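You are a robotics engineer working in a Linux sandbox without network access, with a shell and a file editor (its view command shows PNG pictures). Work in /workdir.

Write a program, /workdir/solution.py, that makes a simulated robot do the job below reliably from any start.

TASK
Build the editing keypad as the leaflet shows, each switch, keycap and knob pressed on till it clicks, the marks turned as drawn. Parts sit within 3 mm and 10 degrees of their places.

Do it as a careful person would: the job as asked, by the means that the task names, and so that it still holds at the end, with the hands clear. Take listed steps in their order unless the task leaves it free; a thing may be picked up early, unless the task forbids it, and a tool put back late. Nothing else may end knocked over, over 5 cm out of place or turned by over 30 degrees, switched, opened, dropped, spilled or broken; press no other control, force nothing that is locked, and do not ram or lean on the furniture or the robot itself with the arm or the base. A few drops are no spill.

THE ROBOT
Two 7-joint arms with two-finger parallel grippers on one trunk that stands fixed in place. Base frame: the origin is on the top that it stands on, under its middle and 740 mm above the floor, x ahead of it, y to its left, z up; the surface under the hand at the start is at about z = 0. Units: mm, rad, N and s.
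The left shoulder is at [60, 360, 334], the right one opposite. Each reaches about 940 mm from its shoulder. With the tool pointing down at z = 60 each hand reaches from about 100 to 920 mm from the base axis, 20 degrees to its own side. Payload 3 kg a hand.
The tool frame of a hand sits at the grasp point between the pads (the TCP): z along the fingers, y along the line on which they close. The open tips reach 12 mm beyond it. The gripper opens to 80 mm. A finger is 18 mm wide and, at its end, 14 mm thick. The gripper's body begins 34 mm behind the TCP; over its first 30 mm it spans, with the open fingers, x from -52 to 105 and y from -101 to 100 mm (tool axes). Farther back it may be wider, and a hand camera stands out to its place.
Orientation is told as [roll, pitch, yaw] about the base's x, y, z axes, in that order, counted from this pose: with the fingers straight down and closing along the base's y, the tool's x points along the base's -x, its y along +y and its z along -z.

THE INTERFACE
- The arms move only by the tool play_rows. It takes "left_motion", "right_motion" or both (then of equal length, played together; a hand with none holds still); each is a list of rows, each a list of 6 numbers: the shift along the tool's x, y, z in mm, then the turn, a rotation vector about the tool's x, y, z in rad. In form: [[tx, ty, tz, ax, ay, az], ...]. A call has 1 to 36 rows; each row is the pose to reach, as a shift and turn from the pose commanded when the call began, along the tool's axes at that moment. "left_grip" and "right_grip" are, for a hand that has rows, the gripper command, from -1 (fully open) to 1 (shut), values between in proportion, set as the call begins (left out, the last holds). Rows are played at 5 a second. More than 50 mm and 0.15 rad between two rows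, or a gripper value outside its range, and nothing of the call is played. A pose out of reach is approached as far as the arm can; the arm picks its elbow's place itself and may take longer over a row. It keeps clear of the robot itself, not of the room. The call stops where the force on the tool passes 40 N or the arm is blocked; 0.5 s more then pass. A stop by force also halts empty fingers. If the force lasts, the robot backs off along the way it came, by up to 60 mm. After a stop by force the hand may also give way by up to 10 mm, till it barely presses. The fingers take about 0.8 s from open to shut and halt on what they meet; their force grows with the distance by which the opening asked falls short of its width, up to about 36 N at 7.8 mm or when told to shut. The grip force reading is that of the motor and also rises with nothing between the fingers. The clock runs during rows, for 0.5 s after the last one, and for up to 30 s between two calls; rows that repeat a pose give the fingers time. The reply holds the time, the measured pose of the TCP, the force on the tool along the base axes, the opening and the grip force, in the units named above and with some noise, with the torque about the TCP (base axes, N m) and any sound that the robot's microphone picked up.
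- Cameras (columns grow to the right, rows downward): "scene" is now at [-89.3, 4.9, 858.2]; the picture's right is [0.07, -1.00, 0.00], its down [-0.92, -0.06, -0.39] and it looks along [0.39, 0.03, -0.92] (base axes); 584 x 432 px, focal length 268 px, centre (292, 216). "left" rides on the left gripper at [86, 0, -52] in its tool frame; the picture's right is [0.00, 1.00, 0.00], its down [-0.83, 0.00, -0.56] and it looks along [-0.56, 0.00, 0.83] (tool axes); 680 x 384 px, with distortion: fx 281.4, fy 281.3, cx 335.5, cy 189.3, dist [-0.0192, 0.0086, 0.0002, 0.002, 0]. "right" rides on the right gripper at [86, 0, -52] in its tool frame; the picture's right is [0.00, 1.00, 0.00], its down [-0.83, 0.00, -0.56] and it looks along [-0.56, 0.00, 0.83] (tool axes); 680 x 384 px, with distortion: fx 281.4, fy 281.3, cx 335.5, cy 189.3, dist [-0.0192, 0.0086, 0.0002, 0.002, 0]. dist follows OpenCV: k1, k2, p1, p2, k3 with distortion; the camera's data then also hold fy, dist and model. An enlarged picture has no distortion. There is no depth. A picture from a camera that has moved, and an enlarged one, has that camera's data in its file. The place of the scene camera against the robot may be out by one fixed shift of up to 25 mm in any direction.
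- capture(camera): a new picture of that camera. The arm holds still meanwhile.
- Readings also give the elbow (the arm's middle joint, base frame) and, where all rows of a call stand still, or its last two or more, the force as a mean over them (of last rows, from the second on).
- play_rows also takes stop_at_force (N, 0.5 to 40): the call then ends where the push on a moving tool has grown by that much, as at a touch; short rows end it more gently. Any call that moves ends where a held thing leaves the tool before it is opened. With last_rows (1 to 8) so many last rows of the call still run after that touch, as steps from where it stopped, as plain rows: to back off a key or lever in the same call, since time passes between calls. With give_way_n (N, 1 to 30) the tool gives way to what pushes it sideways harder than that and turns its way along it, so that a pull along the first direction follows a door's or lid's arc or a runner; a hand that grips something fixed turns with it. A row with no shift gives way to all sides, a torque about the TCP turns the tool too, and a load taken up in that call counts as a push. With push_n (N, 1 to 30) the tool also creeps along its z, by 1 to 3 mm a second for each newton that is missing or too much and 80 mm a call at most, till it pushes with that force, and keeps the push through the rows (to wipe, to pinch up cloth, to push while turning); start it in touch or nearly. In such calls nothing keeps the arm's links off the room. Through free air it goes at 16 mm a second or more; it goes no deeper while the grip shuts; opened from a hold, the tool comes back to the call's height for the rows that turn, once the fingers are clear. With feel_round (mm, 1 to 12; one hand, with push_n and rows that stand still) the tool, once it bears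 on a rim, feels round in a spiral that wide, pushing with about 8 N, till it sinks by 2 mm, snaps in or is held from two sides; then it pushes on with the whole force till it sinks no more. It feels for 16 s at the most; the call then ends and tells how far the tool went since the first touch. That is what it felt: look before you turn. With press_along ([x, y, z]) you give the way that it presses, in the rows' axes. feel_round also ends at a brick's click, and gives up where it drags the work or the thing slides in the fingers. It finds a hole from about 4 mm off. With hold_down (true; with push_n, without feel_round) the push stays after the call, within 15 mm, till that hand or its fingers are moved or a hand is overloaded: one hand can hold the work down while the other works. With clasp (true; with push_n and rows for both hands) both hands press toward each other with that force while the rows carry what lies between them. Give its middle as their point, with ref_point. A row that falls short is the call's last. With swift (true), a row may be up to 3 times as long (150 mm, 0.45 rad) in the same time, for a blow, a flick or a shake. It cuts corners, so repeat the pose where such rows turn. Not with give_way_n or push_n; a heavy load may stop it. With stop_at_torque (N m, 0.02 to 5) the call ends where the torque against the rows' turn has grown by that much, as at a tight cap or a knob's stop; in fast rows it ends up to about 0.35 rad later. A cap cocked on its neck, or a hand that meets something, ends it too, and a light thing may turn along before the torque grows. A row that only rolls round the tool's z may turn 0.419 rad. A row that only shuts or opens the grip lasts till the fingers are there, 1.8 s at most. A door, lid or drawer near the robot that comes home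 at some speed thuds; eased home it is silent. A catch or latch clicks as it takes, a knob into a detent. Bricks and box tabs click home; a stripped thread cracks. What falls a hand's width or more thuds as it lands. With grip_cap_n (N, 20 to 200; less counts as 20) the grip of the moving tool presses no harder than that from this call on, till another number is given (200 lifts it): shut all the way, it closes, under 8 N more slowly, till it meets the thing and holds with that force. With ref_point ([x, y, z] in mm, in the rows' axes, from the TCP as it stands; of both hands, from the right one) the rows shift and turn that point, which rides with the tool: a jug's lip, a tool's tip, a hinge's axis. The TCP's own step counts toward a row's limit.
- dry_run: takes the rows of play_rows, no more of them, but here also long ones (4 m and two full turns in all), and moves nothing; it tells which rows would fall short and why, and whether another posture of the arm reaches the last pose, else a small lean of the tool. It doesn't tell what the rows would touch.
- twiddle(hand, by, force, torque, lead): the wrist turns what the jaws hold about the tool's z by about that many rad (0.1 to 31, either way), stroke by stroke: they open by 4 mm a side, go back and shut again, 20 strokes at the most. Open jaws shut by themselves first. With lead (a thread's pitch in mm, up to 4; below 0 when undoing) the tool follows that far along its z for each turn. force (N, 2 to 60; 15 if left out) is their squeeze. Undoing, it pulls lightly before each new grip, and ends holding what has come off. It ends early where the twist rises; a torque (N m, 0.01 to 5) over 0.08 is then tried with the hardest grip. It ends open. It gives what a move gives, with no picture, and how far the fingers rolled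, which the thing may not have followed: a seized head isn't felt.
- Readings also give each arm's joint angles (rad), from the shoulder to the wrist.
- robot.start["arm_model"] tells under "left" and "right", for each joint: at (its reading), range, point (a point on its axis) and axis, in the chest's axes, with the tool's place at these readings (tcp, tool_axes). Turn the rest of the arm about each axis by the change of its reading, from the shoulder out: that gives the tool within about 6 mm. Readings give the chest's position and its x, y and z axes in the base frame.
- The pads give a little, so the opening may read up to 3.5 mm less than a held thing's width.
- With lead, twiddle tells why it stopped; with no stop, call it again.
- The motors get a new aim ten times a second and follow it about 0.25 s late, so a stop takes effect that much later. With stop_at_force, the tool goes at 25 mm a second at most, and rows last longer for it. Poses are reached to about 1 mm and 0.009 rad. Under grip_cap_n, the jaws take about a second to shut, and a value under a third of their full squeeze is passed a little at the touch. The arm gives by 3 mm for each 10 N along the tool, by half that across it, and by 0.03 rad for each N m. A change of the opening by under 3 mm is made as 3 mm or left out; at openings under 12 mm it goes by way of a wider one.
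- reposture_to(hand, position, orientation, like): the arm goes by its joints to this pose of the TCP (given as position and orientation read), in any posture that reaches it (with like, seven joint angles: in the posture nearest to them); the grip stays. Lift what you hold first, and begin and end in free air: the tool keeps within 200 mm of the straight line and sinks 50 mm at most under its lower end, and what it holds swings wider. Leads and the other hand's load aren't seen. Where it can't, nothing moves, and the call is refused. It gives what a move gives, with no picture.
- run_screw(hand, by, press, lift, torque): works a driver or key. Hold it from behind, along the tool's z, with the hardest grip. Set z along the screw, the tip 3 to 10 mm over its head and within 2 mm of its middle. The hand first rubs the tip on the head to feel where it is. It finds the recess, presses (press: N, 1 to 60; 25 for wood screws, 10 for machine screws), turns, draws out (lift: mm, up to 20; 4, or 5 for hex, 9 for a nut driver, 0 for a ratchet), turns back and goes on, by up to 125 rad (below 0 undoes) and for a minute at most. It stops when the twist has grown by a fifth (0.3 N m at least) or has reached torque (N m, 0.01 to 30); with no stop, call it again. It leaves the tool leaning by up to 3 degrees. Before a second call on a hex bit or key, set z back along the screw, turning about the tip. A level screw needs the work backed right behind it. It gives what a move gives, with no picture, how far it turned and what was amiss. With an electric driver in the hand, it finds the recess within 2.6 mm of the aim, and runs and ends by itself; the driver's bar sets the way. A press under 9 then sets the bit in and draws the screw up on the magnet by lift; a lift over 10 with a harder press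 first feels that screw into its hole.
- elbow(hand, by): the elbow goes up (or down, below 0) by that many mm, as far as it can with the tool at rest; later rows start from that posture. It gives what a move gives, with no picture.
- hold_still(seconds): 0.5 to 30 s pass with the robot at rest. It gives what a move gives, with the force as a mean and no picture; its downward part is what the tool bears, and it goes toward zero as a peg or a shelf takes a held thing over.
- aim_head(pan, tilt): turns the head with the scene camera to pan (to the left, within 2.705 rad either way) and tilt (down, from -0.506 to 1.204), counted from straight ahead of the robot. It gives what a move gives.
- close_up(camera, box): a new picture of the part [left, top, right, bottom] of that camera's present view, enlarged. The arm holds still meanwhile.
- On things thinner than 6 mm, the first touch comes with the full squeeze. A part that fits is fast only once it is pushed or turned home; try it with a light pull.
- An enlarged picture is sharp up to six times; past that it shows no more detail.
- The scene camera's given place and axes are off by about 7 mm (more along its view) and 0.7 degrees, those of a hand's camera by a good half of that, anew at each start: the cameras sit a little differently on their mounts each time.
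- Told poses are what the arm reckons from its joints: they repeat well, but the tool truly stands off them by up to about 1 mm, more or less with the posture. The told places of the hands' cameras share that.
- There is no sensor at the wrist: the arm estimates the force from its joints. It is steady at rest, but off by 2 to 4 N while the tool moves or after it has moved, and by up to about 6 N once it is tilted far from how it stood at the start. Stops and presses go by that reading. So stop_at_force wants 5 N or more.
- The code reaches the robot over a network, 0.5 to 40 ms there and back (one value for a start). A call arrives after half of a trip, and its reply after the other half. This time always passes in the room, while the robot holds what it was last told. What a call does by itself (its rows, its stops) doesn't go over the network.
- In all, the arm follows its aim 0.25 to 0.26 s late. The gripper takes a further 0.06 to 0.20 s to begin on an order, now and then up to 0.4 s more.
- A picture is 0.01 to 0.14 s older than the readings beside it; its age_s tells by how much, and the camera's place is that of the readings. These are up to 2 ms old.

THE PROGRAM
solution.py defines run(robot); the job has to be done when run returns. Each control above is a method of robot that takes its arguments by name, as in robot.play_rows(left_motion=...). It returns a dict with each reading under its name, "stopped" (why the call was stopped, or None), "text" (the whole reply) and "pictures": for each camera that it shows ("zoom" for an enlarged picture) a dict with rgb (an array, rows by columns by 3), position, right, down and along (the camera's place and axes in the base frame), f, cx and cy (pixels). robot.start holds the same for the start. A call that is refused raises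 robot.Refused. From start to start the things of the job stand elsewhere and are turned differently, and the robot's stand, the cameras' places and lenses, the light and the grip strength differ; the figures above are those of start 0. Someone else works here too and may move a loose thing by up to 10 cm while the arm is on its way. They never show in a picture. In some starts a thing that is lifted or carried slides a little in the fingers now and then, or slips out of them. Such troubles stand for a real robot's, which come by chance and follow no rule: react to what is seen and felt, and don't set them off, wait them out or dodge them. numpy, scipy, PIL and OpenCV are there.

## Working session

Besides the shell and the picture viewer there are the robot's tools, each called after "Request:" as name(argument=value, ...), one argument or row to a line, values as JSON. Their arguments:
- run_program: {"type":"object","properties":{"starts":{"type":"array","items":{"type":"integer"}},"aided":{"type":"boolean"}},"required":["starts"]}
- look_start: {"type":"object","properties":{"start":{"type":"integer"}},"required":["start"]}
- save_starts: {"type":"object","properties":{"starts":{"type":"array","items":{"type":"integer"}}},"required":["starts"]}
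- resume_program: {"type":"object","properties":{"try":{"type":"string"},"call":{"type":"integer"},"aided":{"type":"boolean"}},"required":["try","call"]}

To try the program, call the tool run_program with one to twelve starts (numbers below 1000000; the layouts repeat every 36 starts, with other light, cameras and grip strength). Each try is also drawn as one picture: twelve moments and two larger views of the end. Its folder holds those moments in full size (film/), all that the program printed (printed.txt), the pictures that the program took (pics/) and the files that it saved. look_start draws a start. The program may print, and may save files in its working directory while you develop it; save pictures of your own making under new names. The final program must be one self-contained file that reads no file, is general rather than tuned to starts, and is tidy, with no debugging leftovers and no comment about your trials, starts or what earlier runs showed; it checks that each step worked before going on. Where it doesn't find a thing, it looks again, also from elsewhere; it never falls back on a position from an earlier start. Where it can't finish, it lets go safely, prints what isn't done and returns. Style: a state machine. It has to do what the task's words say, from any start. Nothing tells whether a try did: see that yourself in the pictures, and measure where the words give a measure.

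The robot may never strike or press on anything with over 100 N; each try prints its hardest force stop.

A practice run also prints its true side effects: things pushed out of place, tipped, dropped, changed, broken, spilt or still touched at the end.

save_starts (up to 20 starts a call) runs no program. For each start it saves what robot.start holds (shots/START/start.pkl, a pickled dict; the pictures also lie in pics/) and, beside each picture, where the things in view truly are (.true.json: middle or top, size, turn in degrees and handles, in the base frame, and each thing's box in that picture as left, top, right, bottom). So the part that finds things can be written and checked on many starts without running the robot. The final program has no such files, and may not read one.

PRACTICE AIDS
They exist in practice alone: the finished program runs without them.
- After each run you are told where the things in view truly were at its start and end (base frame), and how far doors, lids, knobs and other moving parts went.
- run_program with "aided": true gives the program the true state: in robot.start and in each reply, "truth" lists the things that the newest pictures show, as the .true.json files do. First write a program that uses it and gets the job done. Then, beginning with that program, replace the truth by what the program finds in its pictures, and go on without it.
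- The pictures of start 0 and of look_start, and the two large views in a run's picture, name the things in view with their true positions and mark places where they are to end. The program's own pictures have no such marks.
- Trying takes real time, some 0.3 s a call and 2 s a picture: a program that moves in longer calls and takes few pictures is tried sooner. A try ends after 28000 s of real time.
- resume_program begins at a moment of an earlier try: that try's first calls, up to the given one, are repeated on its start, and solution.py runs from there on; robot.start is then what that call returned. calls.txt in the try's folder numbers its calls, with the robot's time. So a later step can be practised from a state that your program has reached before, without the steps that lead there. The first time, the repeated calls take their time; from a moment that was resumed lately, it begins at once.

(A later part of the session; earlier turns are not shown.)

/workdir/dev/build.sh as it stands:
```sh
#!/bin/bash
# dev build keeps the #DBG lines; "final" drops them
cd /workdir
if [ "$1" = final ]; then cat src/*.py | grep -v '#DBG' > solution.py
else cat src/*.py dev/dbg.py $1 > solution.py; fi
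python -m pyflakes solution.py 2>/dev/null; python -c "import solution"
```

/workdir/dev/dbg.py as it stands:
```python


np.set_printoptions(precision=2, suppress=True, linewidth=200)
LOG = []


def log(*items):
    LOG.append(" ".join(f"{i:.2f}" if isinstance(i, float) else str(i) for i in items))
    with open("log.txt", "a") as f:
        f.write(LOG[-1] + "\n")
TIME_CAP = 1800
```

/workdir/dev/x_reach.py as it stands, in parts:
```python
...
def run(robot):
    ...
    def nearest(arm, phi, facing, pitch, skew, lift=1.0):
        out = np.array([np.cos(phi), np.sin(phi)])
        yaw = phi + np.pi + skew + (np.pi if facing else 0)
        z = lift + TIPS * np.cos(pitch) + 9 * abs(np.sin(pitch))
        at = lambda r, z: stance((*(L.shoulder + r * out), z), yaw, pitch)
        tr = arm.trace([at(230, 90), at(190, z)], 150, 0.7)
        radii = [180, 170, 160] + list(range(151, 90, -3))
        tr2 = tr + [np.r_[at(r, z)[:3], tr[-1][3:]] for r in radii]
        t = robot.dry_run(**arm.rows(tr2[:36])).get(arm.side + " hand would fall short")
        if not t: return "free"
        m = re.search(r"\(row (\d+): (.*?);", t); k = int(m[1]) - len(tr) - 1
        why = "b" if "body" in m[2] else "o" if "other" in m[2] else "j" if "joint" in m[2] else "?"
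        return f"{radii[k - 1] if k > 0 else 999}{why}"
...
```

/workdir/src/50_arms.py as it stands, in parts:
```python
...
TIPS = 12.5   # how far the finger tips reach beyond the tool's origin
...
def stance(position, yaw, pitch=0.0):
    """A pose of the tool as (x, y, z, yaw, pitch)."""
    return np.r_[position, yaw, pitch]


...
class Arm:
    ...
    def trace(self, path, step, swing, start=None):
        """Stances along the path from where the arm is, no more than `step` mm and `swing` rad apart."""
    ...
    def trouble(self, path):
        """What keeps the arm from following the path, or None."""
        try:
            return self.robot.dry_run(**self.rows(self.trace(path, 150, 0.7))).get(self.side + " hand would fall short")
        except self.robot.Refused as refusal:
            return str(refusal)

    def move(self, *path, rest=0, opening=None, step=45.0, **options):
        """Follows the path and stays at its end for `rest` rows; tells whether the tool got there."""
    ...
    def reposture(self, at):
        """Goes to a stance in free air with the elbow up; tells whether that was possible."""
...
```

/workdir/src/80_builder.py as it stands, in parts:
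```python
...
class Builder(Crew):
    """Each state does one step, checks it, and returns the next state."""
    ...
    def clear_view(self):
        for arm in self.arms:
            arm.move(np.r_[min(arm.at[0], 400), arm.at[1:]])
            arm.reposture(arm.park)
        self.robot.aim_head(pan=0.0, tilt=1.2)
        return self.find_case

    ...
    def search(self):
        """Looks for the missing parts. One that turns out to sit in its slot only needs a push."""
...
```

Request:
run_program(
  starts=[74,76,81,82,85,87,88,89,91,84,90,79],
)

```text
start 74: the program ran to its end; ended at 1849 s after 1981 calls; force stops 2, the hardest at 40 N; side effects: none; picture: runs/029_start74/film.png
truly, at the start (base frame, mm): keypad case middle [329.0, 152.0, 19.0], turned 86.0 degrees; white keycap middle [257.0, -172.0, 5.0], turned -77.0 degrees; red keycap middle [461.0, 26.0, 5.0], turned -65.0 degrees; knurled knob middle [280.0, 306.0, 9.0], turned -56.0 degrees; knurled knob middle [209.0, -170.0, 9.0], turned 169.0 degrees; leaflet middle [606.0, 179.0, 133.0], turned -90.0 degrees
truly, at the end (base frame, mm): keypad case middle [324.0, 78.0, 19.0], turned 129.0 degrees; key switch middle [353.0, 9.0, 27.0], turned -141.0 degrees; white keycap middle [353.0, 9.0, 36.0], turned 129.0 degrees; key switch middle [340.0, 94.0, 27.0], turned 129.0 degrees; green keycap middle [337.0, 28.0, 36.0], turned 129.0 degrees; key switch middle [322.0, 47.0, 27.0], turned -51.0 degrees; yellow keycap middle [322.0, 47.0, 36.0], turned -51.0 degrees; key switch middle [337.0, 28.0, 27.0], turned 129.0 degrees; black keycap middle [306.0, 67.0, 36.0], turned -141.0 degrees; key switch middle [356.0, 75.0, 27.0], turned -51.0 degrees; purple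 keycap middle [290.0, 86.0, 36.0], turned 129.0 degrees; key switch middle [387.0, 36.0, 27.0], turned 39.0 degrees; red keycap middle [387.0, 36.0, 36.0], turned -141.0 degrees; key switch middle [290.0, 86.0, 27.0], turned -51.0 degrees; blue keycap middle [147.0, 280.0, 5.0], turned 129.0 degrees; key switch middle [306.0, 67.0, 27.0], turned 129.0 degrees
Not done: blue keycap, knob 1, knob 2

start 76: the program ran to its end; ended at 1834 s after 1714 calls; force stops 0; side effects: none; picture: runs/029_start76/film.png
truly, at the start (base frame, mm): keypad case middle [299.0, 189.0, 19.0], turned -93.0 degrees; green keycap middle [421.0, -28.0, 5.0], turned 33.0 degrees; key switch middle [389.0, 469.0, 8.0], turned -117.0 degrees; yellow keycap middle [442.0, 288.0, 5.0], turned 3.0 degrees; black keycap middle [371.0, -105.0, 5.0], turned 136.0 degrees; key switch middle [427.0, 128.0, 8.0], turned 46.0 degrees; blue keycap middle [456.0, 60.0, 5.0], turned 14.0 degrees; key switch middle [372.0, 319.0, 8.0], turned 1.0 degrees; pink keycap middle [426.0, 185.0, 5.0], turned 169.0 degrees; orange keycap middle [368.0, -28.0, 5.0], turned -8.0 degrees; knurled knob middle [502.0, -61.0, 9.0], turned 119.0 degrees; leaflet middle [591.0, 232.0, 133.0], turned -88.0 degrees
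truly, at the end (base frame, mm): keypad case middle [399.0, 110.0, 19.0], turned -61.0 degrees; key switch middle [383.0, 183.0, 27.0], turned -151.0 degrees; white keycap middle [383.0, 183.0, 36.0], turned -62.0 degrees; key switch middle [430.0, 96.0, 27.0], turned -151.0 degrees; green keycap middle [395.0, 161.0, 36.0], turned -61.0 degrees; key switch middle [368.0, 118.0, 27.0], turned -151.0 degrees; yellow keycap middle [406.0, 139.0, 36.0], turned 119.0 degrees; key switch middle [356.0, 140.0, 27.0], turned 29.0 degrees; black keycap middle [418.0, 118.0, 36.0], turned -151.0 degrees; key switch middle [395.0, 161.0, 27.0], turned -61.0 degrees; purple keycap middle [430.0, 96.0, 36.0], turned -61.0 degrees; key switch middle [344.0, 162.0, 27.0], turned 119.0 degrees; red keycap middle [344.0, 162.0, 36.0], turned 119.0 degrees; key switch middle [418.0, 118.0, 27.0], turned 29.0 degrees; blue keycap middle [356.0, 140.0, 36.0], turned 118.0 degrees; key switch middle [406.0, 139.0, 27.0], turned 29.0 degrees
Not done: knob 2

start 81: the program ran to its end; ended at 691 s after 736 calls; force stops 0; side effects: none; picture: runs/029_start81/film.png
truly, at the start (base frame, mm): keypad case middle [291.0, 54.0, 19.0], turned -96.0 degrees; white keycap middle [250.0, -207.0, 5.0], turned 109.0 degrees; green keycap middle [461.0, 59.0, 5.0], turned 10.0 degrees; black keycap middle [280.0, -155.0, 5.0], turned 126.0 degrees; key switch middle [494.0, 282.0, 8.0], turned -1.0 degrees; purple keycap middle [254.0, -73.0, 5.0], turned -109.0 degrees; red keycap middle [106.0, 89.0, 5.0], turned -21.0 degrees; blue keycap middle [344.0, -168.0, 5.0], turned -37.0 degrees; pink keycap middle [503.0, -205.0, 5.0], turned -116.0 degrees; orange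 keycap middle [383.0, -118.0, 5.0], turned 93.0 degrees; knurled knob middle [242.0, 341.0, 9.0], turned -49.0 degrees; knurled knob middle [425.0, 179.0, 9.0], turned 120.0 degrees; leaflet middle [608.0, 36.0, 133.0], turned -90.0 degrees
truly, at the end (base frame, mm): keypad case middle [295.0, 51.0, 19.0], turned -97.0 degrees; white keycap middle [325.0, 120.0, 36.0], turned -97.0 degrees; green keycap middle [322.0, 95.0, 36.0], turned -97.0 degrees; yellow keycap middle [319.0, 70.0, 36.0], turned -97.0 degrees; key switch middle [312.0, 21.0, 27.0], turned -7.0 degrees; black keycap middle [315.0, 46.0, 36.0], turned 83.0 degrees; purple keycap middle [312.0, 21.0, 36.0], turned -97.0 degrees; red keycap middle [281.0, 126.0, 36.0], turned 83.0 degrees; key switch middle [319.0, 70.0, 27.0], turned 83.0 degrees; blue keycap middle [278.0, 101.0, 36.0], turned -7.0 degrees; key switch middle [315.0, 46.0, 27.0], turned 173.0 degrees; pink keycap middle [275.0, 76.0, 36.0], turned -97.0 degrees; orange keycap middle [272.0, 51.0, 36.0], turned 83.0 degrees; knurled knob middle [264.0, -12.0, 35.0], turned 27.0 degrees; knurled knob middle [307.0, -18.0, 35.0], turned 112.0 degrees
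The keypad is built.

start 82: the program ran to its end; ended at 683 s after 722 calls; force stops 0; side effects: none; picture: runs/029_start82/film.png
truly, at the start (base frame, mm): keypad case middle [280.0, 90.0, 19.0], turned -90.0 degrees; key switch middle [422.0, 279.0, 8.0], turned 74.0 degrees; key switch middle [428.0, 40.0, 8.0], turned 36.0 degrees; key switch middle [418.0, 180.0, 8.0], turned -135.0 degrees; blue keycap middle [394.0, -59.0, 5.0], turned 20.0 degrees; key switch middle [479.0, 271.0, 8.0], turned -101.0 degrees; pink keycap middle [412.0, 141.0, 5.0], turned -28.0 degrees; knurled knob middle [250.0, -79.0, 9.0], turned -174.0 degrees; knurled knob middle [455.0, -128.0, 9.0], turned -19.0 degrees; leaflet middle [590.0, 1.0, 133.0], turned -91.0 degrees
truly, at the end (base frame, mm): keypad case middle [284.0, 88.0, 19.0], turned -91.0 degrees; key switch middle [263.0, 161.0, 27.0], turned 89.0 degrees; white keycap middle [306.0, 160.0, 36.0], turned -91.0 degrees; key switch middle [262.0, 136.0, 27.0], turned 88.0 degrees; key switch middle [261.0, 111.0, 27.0], turned 88.0 degrees; yellow keycap middle [305.0, 110.0, 36.0], turned 89.0 degrees; key switch middle [261.0, 86.0, 27.0], turned 89.0 degrees; black keycap middle [305.0, 85.0, 36.0], turned 179.0 degrees; key switch middle [305.0, 110.0, 27.0], turned 89.0 degrees; purple keycap middle [304.0, 60.0, 36.0], turned -91.0 degrees; key switch middle [306.0, 160.0, 27.0], turned 179.0 degrees; key switch middle [306.0, 135.0, 27.0], turned 89.0 degrees; blue keycap middle [262.0, 136.0, 36.0], turned -1.0 degrees; key switch middle [304.0, 60.0, 27.0], turned -91.0 degrees; pink keycap middle [261.0, 111.0, 36.0], turned -91.0 degrees; key switch middle [305.0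, 85.0, 27.0], turned -91.0 degrees
The keypad is built.

start 85: the program ran to its end; ended at 864 s after 880 calls; force stops 0; side effects: none; picture: runs/029_start85/film.png
truly, at the start (base frame, mm): keypad case middle [216.0, 152.0, 19.0], turned -82.0 degrees; white keycap middle [98.0, -171.0, 5.0], turned -150.0 degrees; green keycap middle [405.0, -142.0, 5.0], turned 167.0 degrees; yellow keycap middle [284.0, -121.0, 5.0], turned 161.0 degrees; black keycap middle [141.0, -118.0, 5.0], turned 36.0 degrees; purple keycap middle [377.0, 81.0, 5.0], turned 116.0 degrees; blue keycap middle [206.0, -108.0, 5.0], turned -125.0 degrees; key switch middle [415.0, 253.0, 8.0], turned -70.0 degrees; pink keycap middle [33.0, -184.0, 5.0], turned -176.0 degrees; orange keycap middle [346.0, 138.0, 5.0], turned -35.0 degrees; knurled knob middle [312.0, 198.0, 9.0], turned 178.0 degrees; knurled knob middle [106.0, -18.0, 9.0], turned -20.0 degrees; leaflet middle [545.0, 263.0, 133.0], turned -92.0 degrees
truly, at the end (base frame, mm): keypad case middle [227.0, 125.0, 19.0], turned -91.0 degrees; key switch middle [248.0, 146.0, 27.0], turned 89.0 degrees; white keycap middle [249.0, 196.0, 36.0], turned -91.0 degrees; key switch middle [249.0, 171.0, 27.0], turned -1.0 degrees; green keycap middle [249.0, 171.0, 36.0], turned -91.0 degrees; key switch middle [204.0, 147.0, 27.0], turned -2.0 degrees; yellow keycap middle [248.0, 146.0, 36.0], turned 89.0 degrees; key switch middle [203.0, 122.0, 27.0], turned 178.0 degrees; black keycap middle [247.0, 121.0, 36.0], turned 89.0 degrees; key switch middle [249.0, 196.0, 27.0], turned 89.0 degrees; purple keycap middle [247.0, 96.0, 36.0], turned -91.0 degrees; key switch middle [205.0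, 172.0, 27.0], turned -92.0 degrees; red keycap middle [205.0, 197.0, 36.0], turned -91.0 degrees; key switch middle [247.0, 121.0, 27.0], turned -92.0 degrees; blue keycap middle [205.0, 172.0, 36.0], turned -91.0 degrees; key switch middle [247.0, 96.0, 27.0], turned -1.0 degrees
The keypad is built.

start 87: the program ran to its end; ended at 1846 s after 3019 calls; force stops 0; side effects: none; picture: runs/029_start87/film.png
truly, at the start (base frame, mm): keypad case middle [302.0, 64.0, 19.0], turned -105.0 degrees; white keycap middle [396.0, -256.0, 5.0], turned 31.0 degrees; green keycap middle [109.0, -50.0, 5.0], turned -80.0 degrees; yellow keycap middle [212.0, -169.0, 5.0], turned -57.0 degrees; key switch middle [80.0, 224.0, 8.0], turned 11.0 degrees; black keycap middle [161.0, -85.0, 5.0], turned 158.0 degrees; purple keycap middle [232.0, -249.0, 5.0], turned 30.0 degrees; key switch middle [27.0, 171.0, 8.0], turned -47.0 degrees; red keycap middle [417.0, -150.0, 5.0], turned 160.0 degrees; blue keycap middle [196.0, 48.0, 5.0], turned 115.0 degrees; pink keycap middle [171.0, -268.0, 5.0], turned 55.0 degrees; orange keycap middle [305.0, -231.0, 5.0], turned -117.0 degrees; knurled knob middle [441.0, 280.0, 9.0], turned -120.0 degrees; knurled knob middle [252.0, -80.0, 9.0], turned -136.0 degrees; leaflet middle [547.0, 36.0, 133.0], turned -88.0 degrees
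truly, at the end (base frame, mm): keypad case middle [335.0, 86.0, 19.0], turned -15.0 degrees; key switch middle [162.0, 307.0, 8.0], turned 24.0 degrees; white keycap middle [396.0, -256.0, 5.0], turned 31.0 degrees; key switch middle [343.0, 106.0, 27.0], turned -105.0 degrees; green keycap middle [109.0, -50.0, 5.0], turned -80.0 degrees; key switch middle [319.0, 112.0, 27.0], turned 75.0 degrees; yellow keycap middle [212.0, -169.0, 5.0], turned -57.0 degrees; key switch middle [284.0, 76.0, 27.0], turned 75.0 degrees; black keycap middle [161.0, -85.0, 5.0], turned 158.0 degrees; key switch middle [367.0, 100.0, 27.0], turned 75.0 degrees; purple keycap middle [232.0, -249.0, 5.0], turned 30.0 degrees; key switch middle [260.0, 82.0, 27.0], turned 75.0 degrees; red keycap middle [417.0, -150.0, 5.0], turned 160.0 degrees; key switch middle [308.0, 70.0, 27.0], turned 165.0 degrees; blue keycap middle [196.0, 48.0, 5.0], turned 115.0 degrees; key switch middle [295.0, 119.0, 27.0], turned 165.0 degrees
Not done: switch 9, white keycap, green keycap, yellow keycap, black keycap, purple keycap, red keycap, blue keycap, pink keycap, orange keycap, knob 1, knob 2

start 88: the program ran to its end; ended at 563 s after 584 calls; force stops 2, the hardest at 40 N; side effects: none; picture: runs/029_start88/film.png
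truly, at the start (base frame, mm): keypad case middle [239.0, 6.0, 19.0], turned 6.0 degrees; white keycap middle [398.0, 37.0, 5.0], turned -35.0 degrees; purple keycap middle [406.0, -18.0, 5.0], turned -121.0 degrees; key switch middle [416.0, 248.0, 8.0], turned 153.0 degrees; red keycap middle [345.0, -174.0, 5.0], turned -71.0 degrees; pink keycap middle [415.0, -113.0, 5.0], turned -101.0 degrees; knurled knob middle [235.0, -99.0, 9.0], turned 131.0 degrees; leaflet middle [587.0, 49.0, 133.0], turned -89.0 degrees
truly, at the end (base frame, mm): keypad case middle [243.0, 4.0, 19.0], turned 15.0 degrees; key switch middle [192.0, 12.0, 27.0], turned 14.0 degrees; white keycap middle [398.0, 37.0, 5.0], turned -35.0 degrees; key switch middle [216.0, 19.0, 27.0], turned -75.0 degrees; green keycap middle [185.0, -179.0, 5.0], turned -136.0 degrees; key switch middle [179.0, -37.0, 27.0], turned -75.0 degrees; key switch middle [240.0, 25.0, 27.0], turned -165.0 degrees; black keycap middle [177.0, 158.0, 5.0], turned -105.0 degrees; key switch middle [227.0, -24.0, 27.0], turned 105.0 degrees; key switch middle [264.0, 32.0, 27.0], turned -165.0 degrees; key switch middle [203.0, -30.0, 27.0], turned -75.0 degrees; blue keycap middle [267.0, -168.0, 5.0], turned 60.0 degrees; key switch middle [168.0, 6.0, 27.0], turned -75.0 degrees; orange keycap middle [352.0, 95.0, 5.0], turned 9.0 degrees; knurled knob middle [366.0, 343.0, 9.0], turned 108.0 degrees; knurled knob middle [235.0, -99.0, 9.0], turned 131.0 degrees
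Not done: switch 9, white keycap, green keycap, yellow keycap, black keycap, purple keycap, red keycap, blue keycap, pink keycap, orange keycap, knob 1, knob 2

start 89: the program ran to its end; ended at 783 s after 801 calls; force stops 3, the hardest at 40 N; side effects: none; picture: runs/029_start89/film.png
truly, at the start (base frame, mm): keypad case middle [225.0, 112.0, 19.0], turned -86.0 degrees; green keycap middle [324.0, -85.0, 5.0], turned -147.0 degrees; yellow keycap middle [301.0, -136.0, 5.0], turned -69.0 degrees; key switch middle [437.0, 131.0, 8.0], turned -104.0 degrees; black keycap middle [464.0, -65.0, 5.0], turned -9.0 degrees; key switch middle [516.0, 401.0, 8.0], turned 93.0 degrees; red keycap middle [430.0, 40.0, 5.0], turned 64.0 degrees; blue keycap middle [207.0, -226.0, 5.0], turned 88.0 degrees; orange keycap middle [298.0, -213.0, 5.0], turned 8.0 degrees; knurled knob middle [185.0, 330.0, 9.0], turned -135.0 degrees; knurled knob middle [346.0, -147.0, 9.0], turned -96.0 degrees; leaflet middle [595.0, 90.0, 133.0], turned -89.0 degrees
truly, at the end (base frame, mm): keypad case middle [219.0, 108.0, 19.0], turned -86.0 degrees; white keycap middle [235.0, 182.0, 36.0], turned -86.0 degrees; key switch middle [237.0, 157.0, 27.0], turned -176.0 degrees; green keycap middle [237.0, 157.0, 36.0], turned -86.0 degrees; key switch middle [239.0, 132.0, 27.0], turned 4.0 degrees; yellow keycap middle [239.0, 132.0, 36.0], turned -86.0 degrees; key switch middle [191.0, 178.0, 27.0], turned 4.0 degrees; black keycap middle [241.0, 107.0, 36.0], turned 94.0 degrees; key switch middle [235.0, 182.0, 27.0], turned 94.0 degrees; purple keycap middle [243.0, 82.0, 36.0], turned -86.0 degrees; red keycap middle [191.0, 178.0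, 36.0], turned 4.0 degrees; key switch middle [241.0, 107.0, 27.0], turned 4.0 degrees; blue keycap middle [193.0, 153.0, 36.0], turned 94.0 degrees; pink keycap middle [195.0, 128.0, 36.0], turned 94.0 degrees; key switch middle [243.0, 82.0, 27.0], turned -86.0 degrees; orange keycap middle [197.0, 104.0, 36.0], turned -176.0 degrees
The keypad is built.

start 91: the program ran to its end; ended at 1074 s after 1034 calls; force stops 1, the hardest at 40 N; side effects: none; picture: runs/029_start91/film.png
truly, at the start (base frame, mm): keypad case middle [284.0, 177.0, 19.0], turned -82.0 degrees; white keycap middle [456.0, 71.0, 5.0], turned 0.0 degrees; green keycap middle [418.0, -166.0, 5.0], turned -167.0 degrees; yellow keycap middle [383.0, 131.0, 5.0], turned 32.0 degrees; black keycap middle [286.0, -12.0, 5.0], turned -51.0 degrees; key switch middle [474.0, 525.0, 8.0], turned 96.0 degrees; purple keycap middle [374.0, 209.0, 5.0], turned -7.0 degrees; red keycap middle [189.0, 80.0, 5.0], turned 51.0 degrees; blue keycap middle [171.0, 225.0, 5.0], turned 127.0 degrees; pink keycap middle [402.0, -55.0, 5.0], turned 46.0 degrees; orange keycap middle [319.0, 329.0, 5.0], turned 84.0 degrees; knurled knob middle [225.0, 330.0, 9.0], turned 117.0 degrees; knurled knob middle [357.0, 12.0, 9.0], turned 127.0 degrees; leaflet middle [600.0, 222.0, 133.0], turned -91.0 degrees
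truly, at the end (base frame, mm): keypad case middle [325.0, 142.0, 19.0], turned -102.0 degrees; key switch middle [351.0, 159.0, 27.0], turned -12.0 degrees; white keycap middle [361.0, 208.0, 36.0], turned -102.0 degrees; key switch middle [302.0, 144.0, 27.0], turned 78.0 degrees; green keycap middle [356.0, 183.0, 36.0], turned -102.0 degrees; key switch middle [313.0, 193.0, 27.0], turned -12.0 degrees; yellow keycap middle [351.0, 159.0, 36.0], turned 78.0 degrees; key switch middle [318.0, 217.0, 27.0], turned 78.0 degrees; black keycap middle [345.0, 135.0, 36.0], turned -12.0 degrees; key switch middle [308.0, 168.0, 27.0], turned -103.0 degrees; purple keycap middle [340.0, 110.0, 36.0], turned -102.0 degrees; key switch middle [361.0, 208.0, 27.0], turned 78.0 degrees; red keycap middle [318.0, 217.0, 36.0], turned 78.0 degrees; key switch middle [356.0, 183.0, 27.0], turned -102.0 degrees; blue keycap middle [313.0, 193.0, 36.0], turned 78.0 degrees; key switch middle [340.0, 110.0, 27.0], turned -102.0 degrees
The keypad is built.

start 84: the program ran to its end; ended at 1826 s after 1657 calls; force stops 0; side effects: none; picture: runs/029_start84/film.png
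truly, at the start (base frame, mm): keypad case middle [139.0, 194.0, 19.0], turned -111.0 degrees; key switch middle [355.0, 394.0, 8.0], turned -64.0 degrees; white keycap middle [397.0, -143.0, 5.0], turned -11.0 degrees; purple keycap middle [186.0, -162.0, 5.0], turned 115.0 degrees; red keycap middle [257.0, -130.0, 5.0], turned -42.0 degrees; pink keycap middle [36.0, -117.0, 5.0], turned -104.0 degrees; knurled knob middle [296.0, 235.0, 9.0], turned -18.0 degrees; knurled knob middle [349.0, 190.0, 9.0], turned -149.0 degrees; leaflet middle [497.0, 145.0, 133.0], turned -90.0 degrees
truly, at the end (base frame, mm): keypad case middle [219.0, 111.0, 19.0], turned 33.0 degrees; key switch middle [172.0, 52.0, 27.0], turned 33.0 degrees; white keycap middle [397.0, -143.0, 5.0], turned -11.0 degrees; key switch middle [189.0, 117.0, 27.0], turned -57.0 degrees; green keycap middle [272.0, -66.0, 5.0], turned 52.0 degrees; key switch middle [214.0, 80.0, 27.0], turned -57.0 degrees; yellow keycap middle [340.0, -160.0, 5.0], turned -101.0 degrees; key switch middle [148.0, 89.0, 27.0], turned 124.0 degrees; black keycap middle [206.0, -58.0, 5.0], turned -129.0 degrees; key switch middle [231.0, 144.0, 27.0], turned -147.0 degrees; red keycap middle [257.0, -130.0, 5.0], turned -42.0 degrees; key switch middle [193.0, 66.0, 27.0], turned 33.0 degrees; key switch middle [169.0, 103.0, 27.0], turned 123.0 degrees; pink keycap middle [36.0, -117.0, 5.0], turned -104.0 degrees; key switch middle [210.0, 130.0, 27.0], turned -56.0 degrees; orange keycap middle [5.0, 90.0, 5.0], turned 42.0 degrees
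Not done: switch 9, white keycap, green keycap, yellow keycap, black keycap, purple keycap, red keycap, blue keycap, pink keycap, orange keycap, knob 1, knob 2

start 90: the program ran to its end; ended at 1221 s after 1124 calls; force stops 2, the hardest at 40 N; side effects: none; picture: runs/029_start90/film.png
truly, at the start (base frame, mm): keypad case middle [152.0, 163.0, 19.0], turned 9.0 degrees; key switch middle [456.0, 356.0, 8.0], turned 81.0 degrees; key switch middle [498.0, 432.0, 8.0], turned 32.0 degrees; orange keycap middle [148.0, -113.0, 5.0], turned 1.0 degrees; knurled knob middle [249.0, -64.0, 9.0], turned 35.0 degrees; leaflet middle [586.0, 98.0, 133.0], turned -92.0 degrees
truly, at the end (base frame, mm): keypad case middle [192.0, 145.0, 19.0], turned 18.0 degrees; key switch middle [188.0, 166.0, 27.0], turned 108.0 degrees; white keycap middle [117.0, 143.0, 36.0], turned 18.0 degrees; green keycap middle [141.0, 150.0, 36.0], turned 18.0 degrees; yellow keycap middle [164.0, 158.0, 36.0], turned 18.0 degrees; key switch middle [164.0, 158.0, 27.0], turned 18.0 degrees; black keycap middle [188.0, 166.0, 36.0], turned -162.0 degrees; purple keycap middle [212.0, 173.0, 36.0], turned 18.0 degrees; red keycap middle [130.0, 101.0, 36.0], turned 18.0 degrees; blue keycap middle [154.0, 108.0, 36.0], turned -162.0 degrees; key switch middle [212.0, 173.0, 27.0], turned -162.0 degrees; pink keycap middle [178.0, 116.0, 36.0], turned -162.0 degrees; orange keycap middle [202.0, 124.0, 36.0], turned -162.0 degrees; knurled knob middle [263.0, 143.0, 35.0], turned -137.0 degrees; knurled knob middle [249.0, 185.0, 35.0], turned 53.0 degrees
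The keypad is built.

start 79: the program ran to its end; ended at 1296 s after 1226 calls; force stops 0; side effects: none; picture: runs/029_start79/film.png
truly, at the start (base frame, mm): keypad case middle [228.0, 258.0, 19.0], turned -112.0 degrees; green keycap middle [538.0, -72.0, 5.0], turned 160.0 degrees; purple keycap middle [62.0, 125.0, 5.0], turned 167.0 degrees; red keycap middle [423.0, -46.0, 5.0], turned 37.0 degrees; orange keycap middle [202.0, -172.0, 5.0], turned 168.0 degrees; knurled knob middle [316.0, 95.0, 9.0], turned 80.0 degrees; knurled knob middle [351.0, -42.0, 9.0], turned 29.0 degrees; leaflet middle [604.0, 185.0, 133.0], turned -89.0 degrees
truly, at the end (base frame, mm): keypad case middle [274.0, 226.0, 19.0], turned -111.0 degrees; key switch middle [283.0, 192.0, 27.0], turned -111.0 degrees; white keycap middle [320.0, 285.0, 36.0], turned -111.0 degrees; key switch middle [302.0, 239.0, 27.0], turned 69.0 degrees; green keycap middle [311.0, 262.0, 36.0], turned -111.0 degrees; key switch middle [293.0, 215.0, 27.0], turned -21.0 degrees; yellow keycap middle [302.0, 239.0, 36.0], turned 69.0 degrees; black keycap middle [293.0, 215.0, 36.0], turned 69.0 degrees; key switch middle [320.0, 285.0, 27.0], turned 69.0 degrees; purple keycap middle [283.0, 192.0, 36.0], turned -111.0 degrees; key switch middle [311.0, 262.0, 27.0], turned -21.0 degrees; red keycap middle [279.0, 301.0, 36.0], turned 69.0 degrees; key switch middle [270.0, 278.0, 27.0], turned -21.0 degrees; blue keycap middle [270.0, 278.0, 36.0], turned 69.0 degrees; pink keycap middle [261.0, 255.0, 36.0], turned -111.0 degrees; key switch middle [261.0, 255.0, 27.0], turned -21.0 degrees
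The keypad is built.
```

```bash
cd /workdir; for s in 74 88; do python dev/brief.py "runs/029_start$s" odd | cut -c1-230 | head -30; done
```

```text
== runs/029_start74
 <find_case> <survey>
48 l swit(226,62)>s1 <GONE> <lose> <search> S E[sw z13.8 t124 0.21]
148 l swit(408,308)>s3 z-0.5 w14.6 h1.4,-0.8/1.0 T0.6 C0.8 <!!> C3.1 H-1.4* a0.3/1.0
278 x3 r swit(184,124)>s6 z-0.4 w14.6 h0.2,-1.1/1.0 T-0.0 C-0.0 C1.4 <!!> H0.0* a0.6/1.0
344 r swit(223,319,-0.3)>Non z-0.1 w14.6
394 l swit(325,440,-0.3)>Non z-0.1 w14.6
625 r purp(236,110)>Non z0.0 w17.1
676 r pink(139,41)>Non z1.5 w17.1
722 x2 r blue(144,255,-0.5)>Non <!!>
726 x5 l blue(171,284,0.8)>Non <!!>
743 x26 r case(333,212)>Non <slide> z0.1 w49.6
774 x27 l case(323,212)>Non <slide> z0.0 w49.6
857 x29 r case(339,211)>Non <slide> z0.1 w49.6
939 x29 l case(328,211)>Non <slide> z-0.2 w49.6
1021 x30 r case(327,195)>Non <slide> z-0.4 w49.6
1104 x31 l case(325,183)>Non <slide> z-0.2 w49.6
1186 x34 r case(341,182)>Non <slide> z-0.3 w49.6
1270 x31 l case(330,182)>Non <slide> z-0.3 w49.6
1355 x34 r case(331,166)>Non <slide> z-0.4 w49.6
1436 x34 l case(319,164)>Non <slide> z-0.1 w49.6
1518 x35 r case(320,148)>Non <slide> z0.1 w49.6
1601 x35 l case(309,146)>Non <slide> z-0.2 w49.6
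1679 x35 r case(301,140)>Non <slide> z-0.1 w49.6
1762 x38 l case(290,136)>Non <slide> z0.3 w49.6 end 1842.70
== runs/029_start88
 <find_case> <survey> <search> S
217 r swit(80,164)>s6 z0.0 w14.5 h-0.6,0.0/1.0 T-0.6 C-0.2 C0.0 C0.3 <!!> C2.8 H0.1* a2.5/1.0
307 l swit(308,454,-0.3)>Non z0.1 w14.5
398 l swit(63,225,0.8)>Non <!!>
401 x31 r swit(62,226,-0.5)>Non <!!>
420 x33 l case(309,12)>Non <slide> z-0.7 w49.6
458 x20 r swit(103,235,-0.5)>Non <!!> z0.3 w11.9 <lose> <search> S <survey> <survey> <survey> <finish> end 548.00
```

```bash
cd /workdir; grep -h "  x " runs/029_start74/log.txt | sed -E 's/row [0-9, ]+\(//' | cut -c7-210 | awk 'NR%12==1' | head -24
```

```text
x left [225.67  62.03  92.85  -2.96   0.15] 1 row 5: joint 7 at its end (1 is at the shoulder); short by 0.0 mm and 1.292 rad; another posture of the arm reaches the last pose)
x right [171.32 287.7   16.08   2.06  -0.5 ] 1 row 3: the arm would meet the robot's body; short by 35.0 mm and 0.0 rad; no clear posture reaches the last pose from here; it does with the to
x left [171.93 281.32  15.81  -1.29   0.85] 6 row 8: the arm would meet the robot's body; short by 7.0 mm and 0.035 rad; another posture of the arm reaches the last pose)
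x left [171.19 276.23  15.81  -1.49   0.85] 6 row 8: the arm would meet the robot's body; short by 13.0 mm and 0.052 rad; another posture of the arm reaches the last pose)
x right [171.01 278.37  18.31  -1.49   0.85] 3 row 6: the arm would meet the robot's body; short by 15.0 mm and 0.0 rad; no clear posture reaches the last pose from here; it does with the
x left [170.62 285.78  18.31  -1.29   0.85] 6 row 7: the arm would meet the robot's body; short by 14.0 mm and 0.052 rad; another posture of the arm reaches the last pose)
x left [171.23 283.71  15.81  -1.29   0.85] 3 row 8: the arm would meet the robot's body; short by 11.0 mm and 0.0 rad; another posture of the arm reaches the last pose)
x left [171.32 283.38  18.31  -1.29   0.85] 1 row 2: joint 1, 4 at its end (1 is at the shoulder); short by 12.0 mm and 0.122 rad; another posture of the arm reaches the last pose)
x right [143.68 254.91  16.08   2.86  -0.5 ] 1 row 2: the arm would meet the robot's body; short by 10.0 mm and 0.052 rad; another posture of the arm reaches the last pose)
x right [330.   0. 200.   0.   0.] 3 row 7: joint 2, 7 at its end (1 is at the shoulder); short by 1.0 mm and 1.466 rad; another posture of the arm reaches the last pose)
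x left [171.32 283.38  18.31  -1.29   0.85] 3 row 8: the arm would meet the robot's body; short by 9.0 mm and 0.0 rad; another posture of the arm reaches the last pose)
x left [171.23 283.71  15.81  -1.29   0.85] 1 row 2: joint 1, 4 at its end (1 is at the shoulder); short by 11.0 mm and 0.122 rad; another posture of the arm reaches the last pose)
x left [171.19 276.23  15.81  -1.49   0.85] 3 row 8: the arm would meet the robot's body; short by 13.0 mm and 0.0 rad; another posture of the arm reaches the last pose)
x right [143.68 254.91  16.08   2.86  -0.5 ] 3 row 6: the arm would meet the robot's body; short by 7.0 mm and 0.0 rad; another posture of the arm reaches the last pose)
x right [330.   0. 200.   0.   0.] 3 row 7: joint 2, 7 at its end (1 is at the shoulder); short by 1.0 mm and 1.466 rad; another posture of the arm reaches the last pose)
x left [170.98 278.72  15.81  -1.49   0.85] 6 row 7: the arm would meet the robot's body; short by 17.0 mm and 0.07 rad; no clear posture reaches the last pose from here; it does with th
x left [144.75 254.6   15.81  -0.29   0.85] 3 row 6: joint 2, 7 at its end (1 is at the shoulder); short by 2.0 mm and 1.414 rad; another posture of the arm reaches the last po
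x left [170.98 278.72  15.81  -1.49   0.85] 6 row 7: the arm would meet the robot's body; short by 16.0 mm and 0.07 rad; another posture of the arm reaches the last pose)
x right [171.32 287.7   16.08   2.06  -0.5 ] 3 row 7: the arm would meet the robot's body; short by 3.0 mm and 0.0 rad; no clear posture reaches the last pose from here; it does with the 
x right [171.01 278.37  18.31  -1.49   0.85] 1 row 2: the arm would meet the robot's body; short by 18.0 mm and 0.087 rad; no clear posture reaches the last pose from here; it does with t
x left [171.93 281.32  15.81  -1.29   0.85] 1 row 3: the arm would meet the robot's body; short by 58.0 mm and 0.611 rad; another posture of the arm reaches the last pose)
x left [171.01 278.37  18.31  -1.49   0.85] 6 row 7: the arm would meet the robot's body; short by 16.0 mm and 0.07 rad; another posture of the arm reaches the last pose)
x left [171.93 281.32  15.81  -1.29   0.85] 1 row 4: the arm would meet the robot's body; short by 12.0 mm and 0.122 rad; another posture of the arm reaches the last pose)
x left [171.01 278.37  18.31  -1.49   0.85] 6 row 7: the arm would meet the robot's body; short by 15.0 mm and 0.07 rad; another posture of the arm reaches the last pose)
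```

```bash
cd /workdir; cat dev/show.py; python dev/show.py 029_start74 722 744 200 | head -20; echo; python dev/show.py 029_start88 398 421 200 | head; python dev/show.py 029_start88 458 500 200 | head -20
```

```text
import sys,re
run,t0,t1=sys.argv[1],float(sys.argv[2]),float(sys.argv[3]); t=0; w=int(sys.argv[4]) if len(sys.argv)>4 else 170
last=''
for l in open(f'runs/{run}/log.txt'):
    l=l.rstrip()
    if not l.startswith(' '): t=float(l.split()[1])
    if t0<=t<=t1:
        l=re.sub(r'stopped in row (\d+) \(\w+ hand\): the force on the tool changed by as much as was asked','TOUCH',l)
        l=re.sub(r"; the commanded pose now lies on the row's line, as far along as the tool got",'',l)
        l=re.sub(r'np\.float\d+\((.*?)\)',r'\1',l); l=re.sub(r' +',' ',l).replace('array','')
        if l.startswith(' x') and last.startswith(' x') and len(sys.argv)<6: continue
        last=l; print(l[:w])
choose 725.50
 x right [171.32 287.7 16.08 2.06 -0.5 ] 1 row 2 (row 2: the arm would meet the robot's body; short by 47.0 mm and 0.017 rad; another posture of the arm reaches the last pose)
 JOB left blue keycap [171.23 283.71 15.81 -1.29 0.85] -> None [259.86 -22.36 15.81 4.65 0.85] 1
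approach 739.90
 . left 743.30 stopped in row 13 (left hand): the arm was blocked (arm near the robot's body); the commanded pose is now the measured one None [186.9 258.9 79.3] [-0.5 2.4 1.3] 80.00
choose 743.30
 x left [171.23 283.71 15.81 -1.29 0.85] 1 row 1, 2 (row 1: the arm would meet the robot's body; short by 8.0 mm and 0.035 rad; another posture of the arm reaches the last pose)
 JOB right case [333.49 211.68 41.5 1.51 0. ] -> None [323.41 211.67 41.5 1.66 0. ] 1

choose 401.40
 x left [ 72.02 235.13 20.39 -0.76 0.95] 1 row 1, 2 (row 1: the arm would meet the robot's body; short by 23.0 mm and 0.14 rad; no clear posture reaches the last pose from here; it does with th
 JOB right switch [ 61.88 225.69 16.08 2.18 -0.5 ] -> None [351.02 151.56 16.08 1.69 -0.5 ] 1
approach 414.90
 . right 419.80 stopped in row 18 (right hand): the arm was blocked (arm near the robot's body); the commanded pose is now the measured one None [ 70.2 216.1 73.8] [ 1.2 -0.4 0. ] 79.50
choose 419.80
 x right [103.08 234.94 16.08 1.41 -0.5 ] 1 row 4 (row 4: the arm would meet the robot's body; short by 43.0 mm and 0.0 rad; no clear posture reaches the last pose from here; it does with the to
 JOB left case [308.59 12.12 41.5 0.12 0. ] -> None [306.78 22.03 41.5 0.27 0. ] 1
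choose 458.20
 case [242.39 3.99 0.13] 14.65 [ 0.21 0.03 -0.04]
 case [242.2 4.09 -0.02] 14.54 [-0.19 0.09 -0.16]
 case [242.34 4.01 0.3 ] 14.74 [ 0.14 -0.08 0.33]
 case [242.37 3.82 0.23] 14.61 [ 0.03 -0.19 -0.07]
 case [241.91 4.07 -0.07] 14.77 [-0.46 0.25 -0.3 ]
 case [242.46 4.06 -0.13] 14.38 [ 0.55 -0.01 -0.07]
 agreed [0.99, 0.74, 0.99, 0.92, 0.63, 0.85]
 fix left 6 [-2.43 -1.6 2.61] [ 0.25 -0.03 0.09] [242.34 3.97 0.32] 14.63 0.03 True
 case [242.42 3.99 0.27] 14.71 [ 0.08 0.01 -0.06]
 case [242.21 4.09 0.11] 14.59 [-0.21 0.1 -0.16]
 case [242.41 3.95 0.41] 14.77 [ 0.19 -0.14 0.3 ]
 case [242.32 3.82 0.36] 14.67 [-0.08 -0.12 -0.05]
 case [241.9 4.04 0.07] 14.83 [-0.42 0.21 -0.3 ]
 case [242.45 4.08 -0. ] 14.44 [ 0.55 0.04 -0.07]
 agreed [0.99, 0.74, 0.99, 0.92, 0.63, 0.85]
 fix left 6 [-2.43 -1.6 2.61] [ 0.25 -0.03 0.09] [242.34 3.97 0.32] 14.63 0.03 True
 x left [ 72.02 235.13 20.39 -0.76 0.95] 3 row 6, 7, 8, 9, 10 (row 6: joint 2, 7 at its end (1 is at the shoulder); short by 2.0 mm and 1.798 rad; no clear posture reaches the last pose from he
 case [242.16 3.02 -0.74] 14.65 [-0.18 -0.96 -1.06]
 case [242.34 2.84 -0.73] 14.84 [ 0.18 -0.18 0.01]
```

```bash
cd /workdir; cat > dev/x_reach2.py <<'E'

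import re, pickle
def run(robot):
    b = Builder(robot); b.clear_view()
    L, R = b.arms
    OUT = []
    def first_bad(arm, head, stances):
        tr = arm.trace(head, 150, 0.7)
        rows = tr + [np.r_[s[:3], tr[-1][3:]] for s in stances]
        if len(rows) > 36: return None, "long"
        t = robot.dry_run(**arm.rows(rows)).get(arm.side + " hand would fall short")
        if not t: return len(stances), "free"
        m = re.search(r"\(row (\d+): (.*?);", t)
        return int(m[1]) - len(tr) - 1, "b" if "body" in m[2] else "o" if "other" in m[2] else "j" if "joint" in m[2] else "?"
    def nearest(arm, post, phi, pitch, lat, lift, opening):
        out = np.array([np.cos(phi), np.sin(phi)]); side = np.array([-out[1], out[0]])
        yaw = phi + (0 if pitch > 0 else np.pi)
        z = lift + TIPS * np.cos(pitch) + 9 * abs(np.sin(pitch))
        at = lambda d, z=z: stance((*(post + d * out + lat * side), z), yaw, pitch)
        head = [at(250, 90), at(215)]
        ds = np.arange(205, 0, -10)
        k, why = first_bad(arm, head, [at(d) for d in ds])
        if why != "b" or k < 0: return f"-{why}"
        ds = ds[k] + np.arange(20, -1, -1.0)
        k, why = first_bad(arm, head, [at(d) for d in ds])
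        if why != "b" or k < 1: return f"-{why}"
        OUT.append((arm.side, post, at(ds[k - 1]), opening)); pickle.dump(OUT, open("guard.pkl", "wb"))
        return f"{ds[k - 1]:.0f}"
    for arm, phis, posts in ((R, (-0.9,), (L.shoulder,)), (L, (-0.3, 0.5), (L.shoulder,))):
        arm.reposture(arm.ready)
        for opening in (80, 50, 24):
            arm.move(stance((300, 150, 100), 1.6) if arm is R else stance((380, 330, 120), 0), rest=3, opening=opening)
            for post in posts:
                for phi in phis:
                    for pitch, lift in ((-0.5, 0.8), (0.85, 0.8), (0.85, 55), (0.95, 5.8), (-0.3, 0.8)):
                        if arm is L and (pitch < 0 or opening < 80): continue
                        log(arm.side, opening, phi, pitch, lift, *[nearest(arm, post, phi, pitch, lat, lift, opening) for lat in (-110, -90, -70, -50, -25, 0, 25, 50, 70, 90, 110)])
        arm.reposture(arm.ready); arm.reposture(arm.park)
E
dev/build.sh dev/x_reach2.py
```

```text
(no output)
```

Request:
run_program(
  starts=[36],
)

```text
start 36: the program ran to its end; ended at 47 s after 458 calls; force stops 0; side effects: none; picture: runs/030_start36/film.png
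truly, at the start (base frame, mm): keypad case middle [335.0, 165.0, 19.0], turned -165.0 degrees; white keycap middle [189.0, 116.0, 5.0], turned -43.0 degrees; green keycap middle [151.0, -242.0, 5.0], turned -49.0 degrees; yellow keycap middle [361.0, -44.0, 5.0], turned 42.0 degrees; black keycap middle [382.0, -91.0, 5.0], turned 94.0 degrees; purple keycap middle [258.0, -16.0, 5.0], turned 99.0 degrees; red keycap middle [329.0, 53.0, 5.0], turned 46.0 degrees; blue keycap middle [292.0, -79.0, 5.0], turned 65.0 degrees; pink keycap middle [172.0, 44.0, 5.0], turned -164.0 degrees; orange keycap middle [167.0, -96.0, 5.0], turned 144.0 degrees; knurled knob middle [382.0, 362.0, 9.0], turned -111.0 degrees; knurled knob middle [232.0, -184.0, 9.0], turned 130.0 degrees; leaflet middle [601.0, 106.0, 133.0], turned -92.0 degrees
truly, at the end (base frame, mm): keypad case middle [335.0, 165.0, 19.0], turned -165.0 degrees; white keycap middle [189.0, 116.0, 5.0], turned -43.0 degrees; green keycap middle [151.0, -242.0, 5.0], turned -49.0 degrees; yellow keycap middle [361.0, -44.0, 5.0], turned 42.0 degrees; black keycap middle [382.0, -91.0, 5.0], turned 94.0 degrees; purple keycap middle [258.0, -16.0, 5.0], turned 99.0 degrees; red keycap middle [329.0, 53.0, 5.0], turned 46.0 degrees; blue keycap middle [292.0, -79.0, 5.0], turned 65.0 degrees; pink keycap middle [172.0, 44.0, 5.0], turned -164.0 degrees; orange keycap middle [167.0, -96.0, 5.0], turned 144.0 degrees; knurled knob middle [382.0, 362.0, 9.0], turned -111.0 degrees; knurled knob middle [232.0, -184.0, 9.0], turned 130.0 degrees
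```

```bash
cd /workdir; cat runs/030_start36/log.txt | cut -c1-150; for s in 76 84 87; do python dev/brief.py "runs/029_start$s" odd | cut -c1-200 | head -12; done
```

```text
right 80 -0.90 -0.50 0.80 97 100 108 119 126 127 126 122 112 101 98
right 80 -0.90 0.85 0.80 -o 93 107 119 127 129 128 122 112 95 86
right 80 -0.90 0.85 55 -o 109 116 118 -o -o 116 118 117 112 102
right 80 -0.90 0.95 5.80 -o 95 101 109 117 118 118 112 102 97 88
right 80 -0.90 -0.30 0.80 -free 108 120 131 138 139 139 134 125 108 107
right 50 -0.90 -0.50 0.80 97 100 108 119 126 127 126 122 112 100 98
right 50 -0.90 0.85 0.80 -o 87 107 119 127 129 128 122 112 93 -free
right 50 -0.90 0.85 55 -o -o -o 117 -o -o 118 118 114 -free 91
right 50 -0.90 0.95 5.80 -o 87 97 109 117 118 118 112 101 91 82
right 50 -0.90 -0.30 0.80 -free 108 120 131 138 139 139 134 125 108 107
right 24 -0.90 -0.50 0.80 97 100 108 119 126 127 126 122 112 100 98
right 24 -0.90 0.85 0.80 -o 87 107 119 127 129 128 122 112 93 -free
right 24 -0.90 0.85 55 -o -o -o -o -o -o 118 116 109 97 85
right 24 -0.90 0.95 5.80 -o 83 96 109 117 118 118 112 101 83 82
right 24 -0.90 -0.30 0.80 -free 108 120 131 138 139 139 134 125 108 107
left 80 -0.30 0.85 0.80 84 92 111 121 127 128 126 119 106 90 82
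left 80 -0.30 0.85 55 101 111 116 117 115 109 116 117 115 109 97
left 80 -0.30 0.95 5.80 85 94 100 111 117 117 116 108 97 92 81
left 80 0.50 0.85 0.80 82 93 109 118 123 123 121 112 97 84 77
left 80 0.50 0.85 55 99 108 112 112 110 -j 112 112 109 102 89
left 80 0.50 0.95 5.80 83 91 98 108 112 113 110 101 92 -free 73
== runs/029_start76
 <find_case> <survey> <search> S
250 x1 l swit(263,478,-0.3)>Non z-0.4 w14.6
339 r swit(161,271,0.8)>Non <!!>
346 x4 l swit(161,271,0.8)>Non <!!>
363 x10 l swit(357,426)>Non z-0.1 w14.6
455 r swit(161,271,0.8)>Non <!!>
463 x3 l swit(161,271,0.8)>Non <!!>
477 x3 l swit(389,469)>Non z-0.3 w14.6
543 x3 l case(295,124)>Non <slide> z-0.1 w49.8
577 l red(324,46)>Non z-0.5 w17.2
622 l case(284,127)>Non <slide> z0.3 w49.8
== runs/029_start84
 <find_case> <survey> <search> S <search> S S E[sw z-0.6 t72 0.43] E[sw z-10.0 t75 0.25]
179 x21 l swit(264,237,0.3)>Non z0.3 w14.5
208 x3 l yell(260,155)>Non z0.2 w17.2
233 x2 l case(135,123)>Non <slide> z0.2 w5.8
270 x99 l case(153,99,-0.3)>Non <slide> z-0.3 w5.6
323 x3 l blue(269,114)>Non z0.1 w17.2
369 x3 l case(142,82)>Non <slide> <!!> <ASTRAY>
387 l case(143,85)>Non <slide> z-0.1 w49.6
615 l swit(190,402,0.8)>Non z-0.3 w14.5
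691 l swit(351,390)>Non z0.4 w14.5 <ASTRAY> <ASIDE>
770 l swit(222,453,0.6)>Non z0.1 w14.5
== runs/029_start87
 <find_case> <survey>
297 r swit(81,217,-0.5)>Non z-0.1 w14.5
368 r swit(188,316,-0.5)>Non <!!>
372 x11 l swit(189,314,0.8)>Non <!!>
390 x105 r swit(192,365,-0.5)>Non z0.6 w14.6 <ASTRAY> <!!> <search> S E[sw z70.3 t120 0.25] S E[sw z0.1 t78 0.87]
479 x18 r swit(299,-112,-0.5)>Non z-0.1 w14.8
549 r swit(171,281,-0.5)>Non <!!>
554 x105 l case(285,1)>Non <slide> z-0.1 w49.6
600 x105 r case(294,-2)>Non <slide> z0.1 w49.6
687 x104 l case(303,-3)>Non <slide> z-0.8 w49.6
778 x95 r swit(185,320,-0.5)>Non <ASTRAY> z24.2 w0.0 <ASTRAY> <lose> <search> S
```

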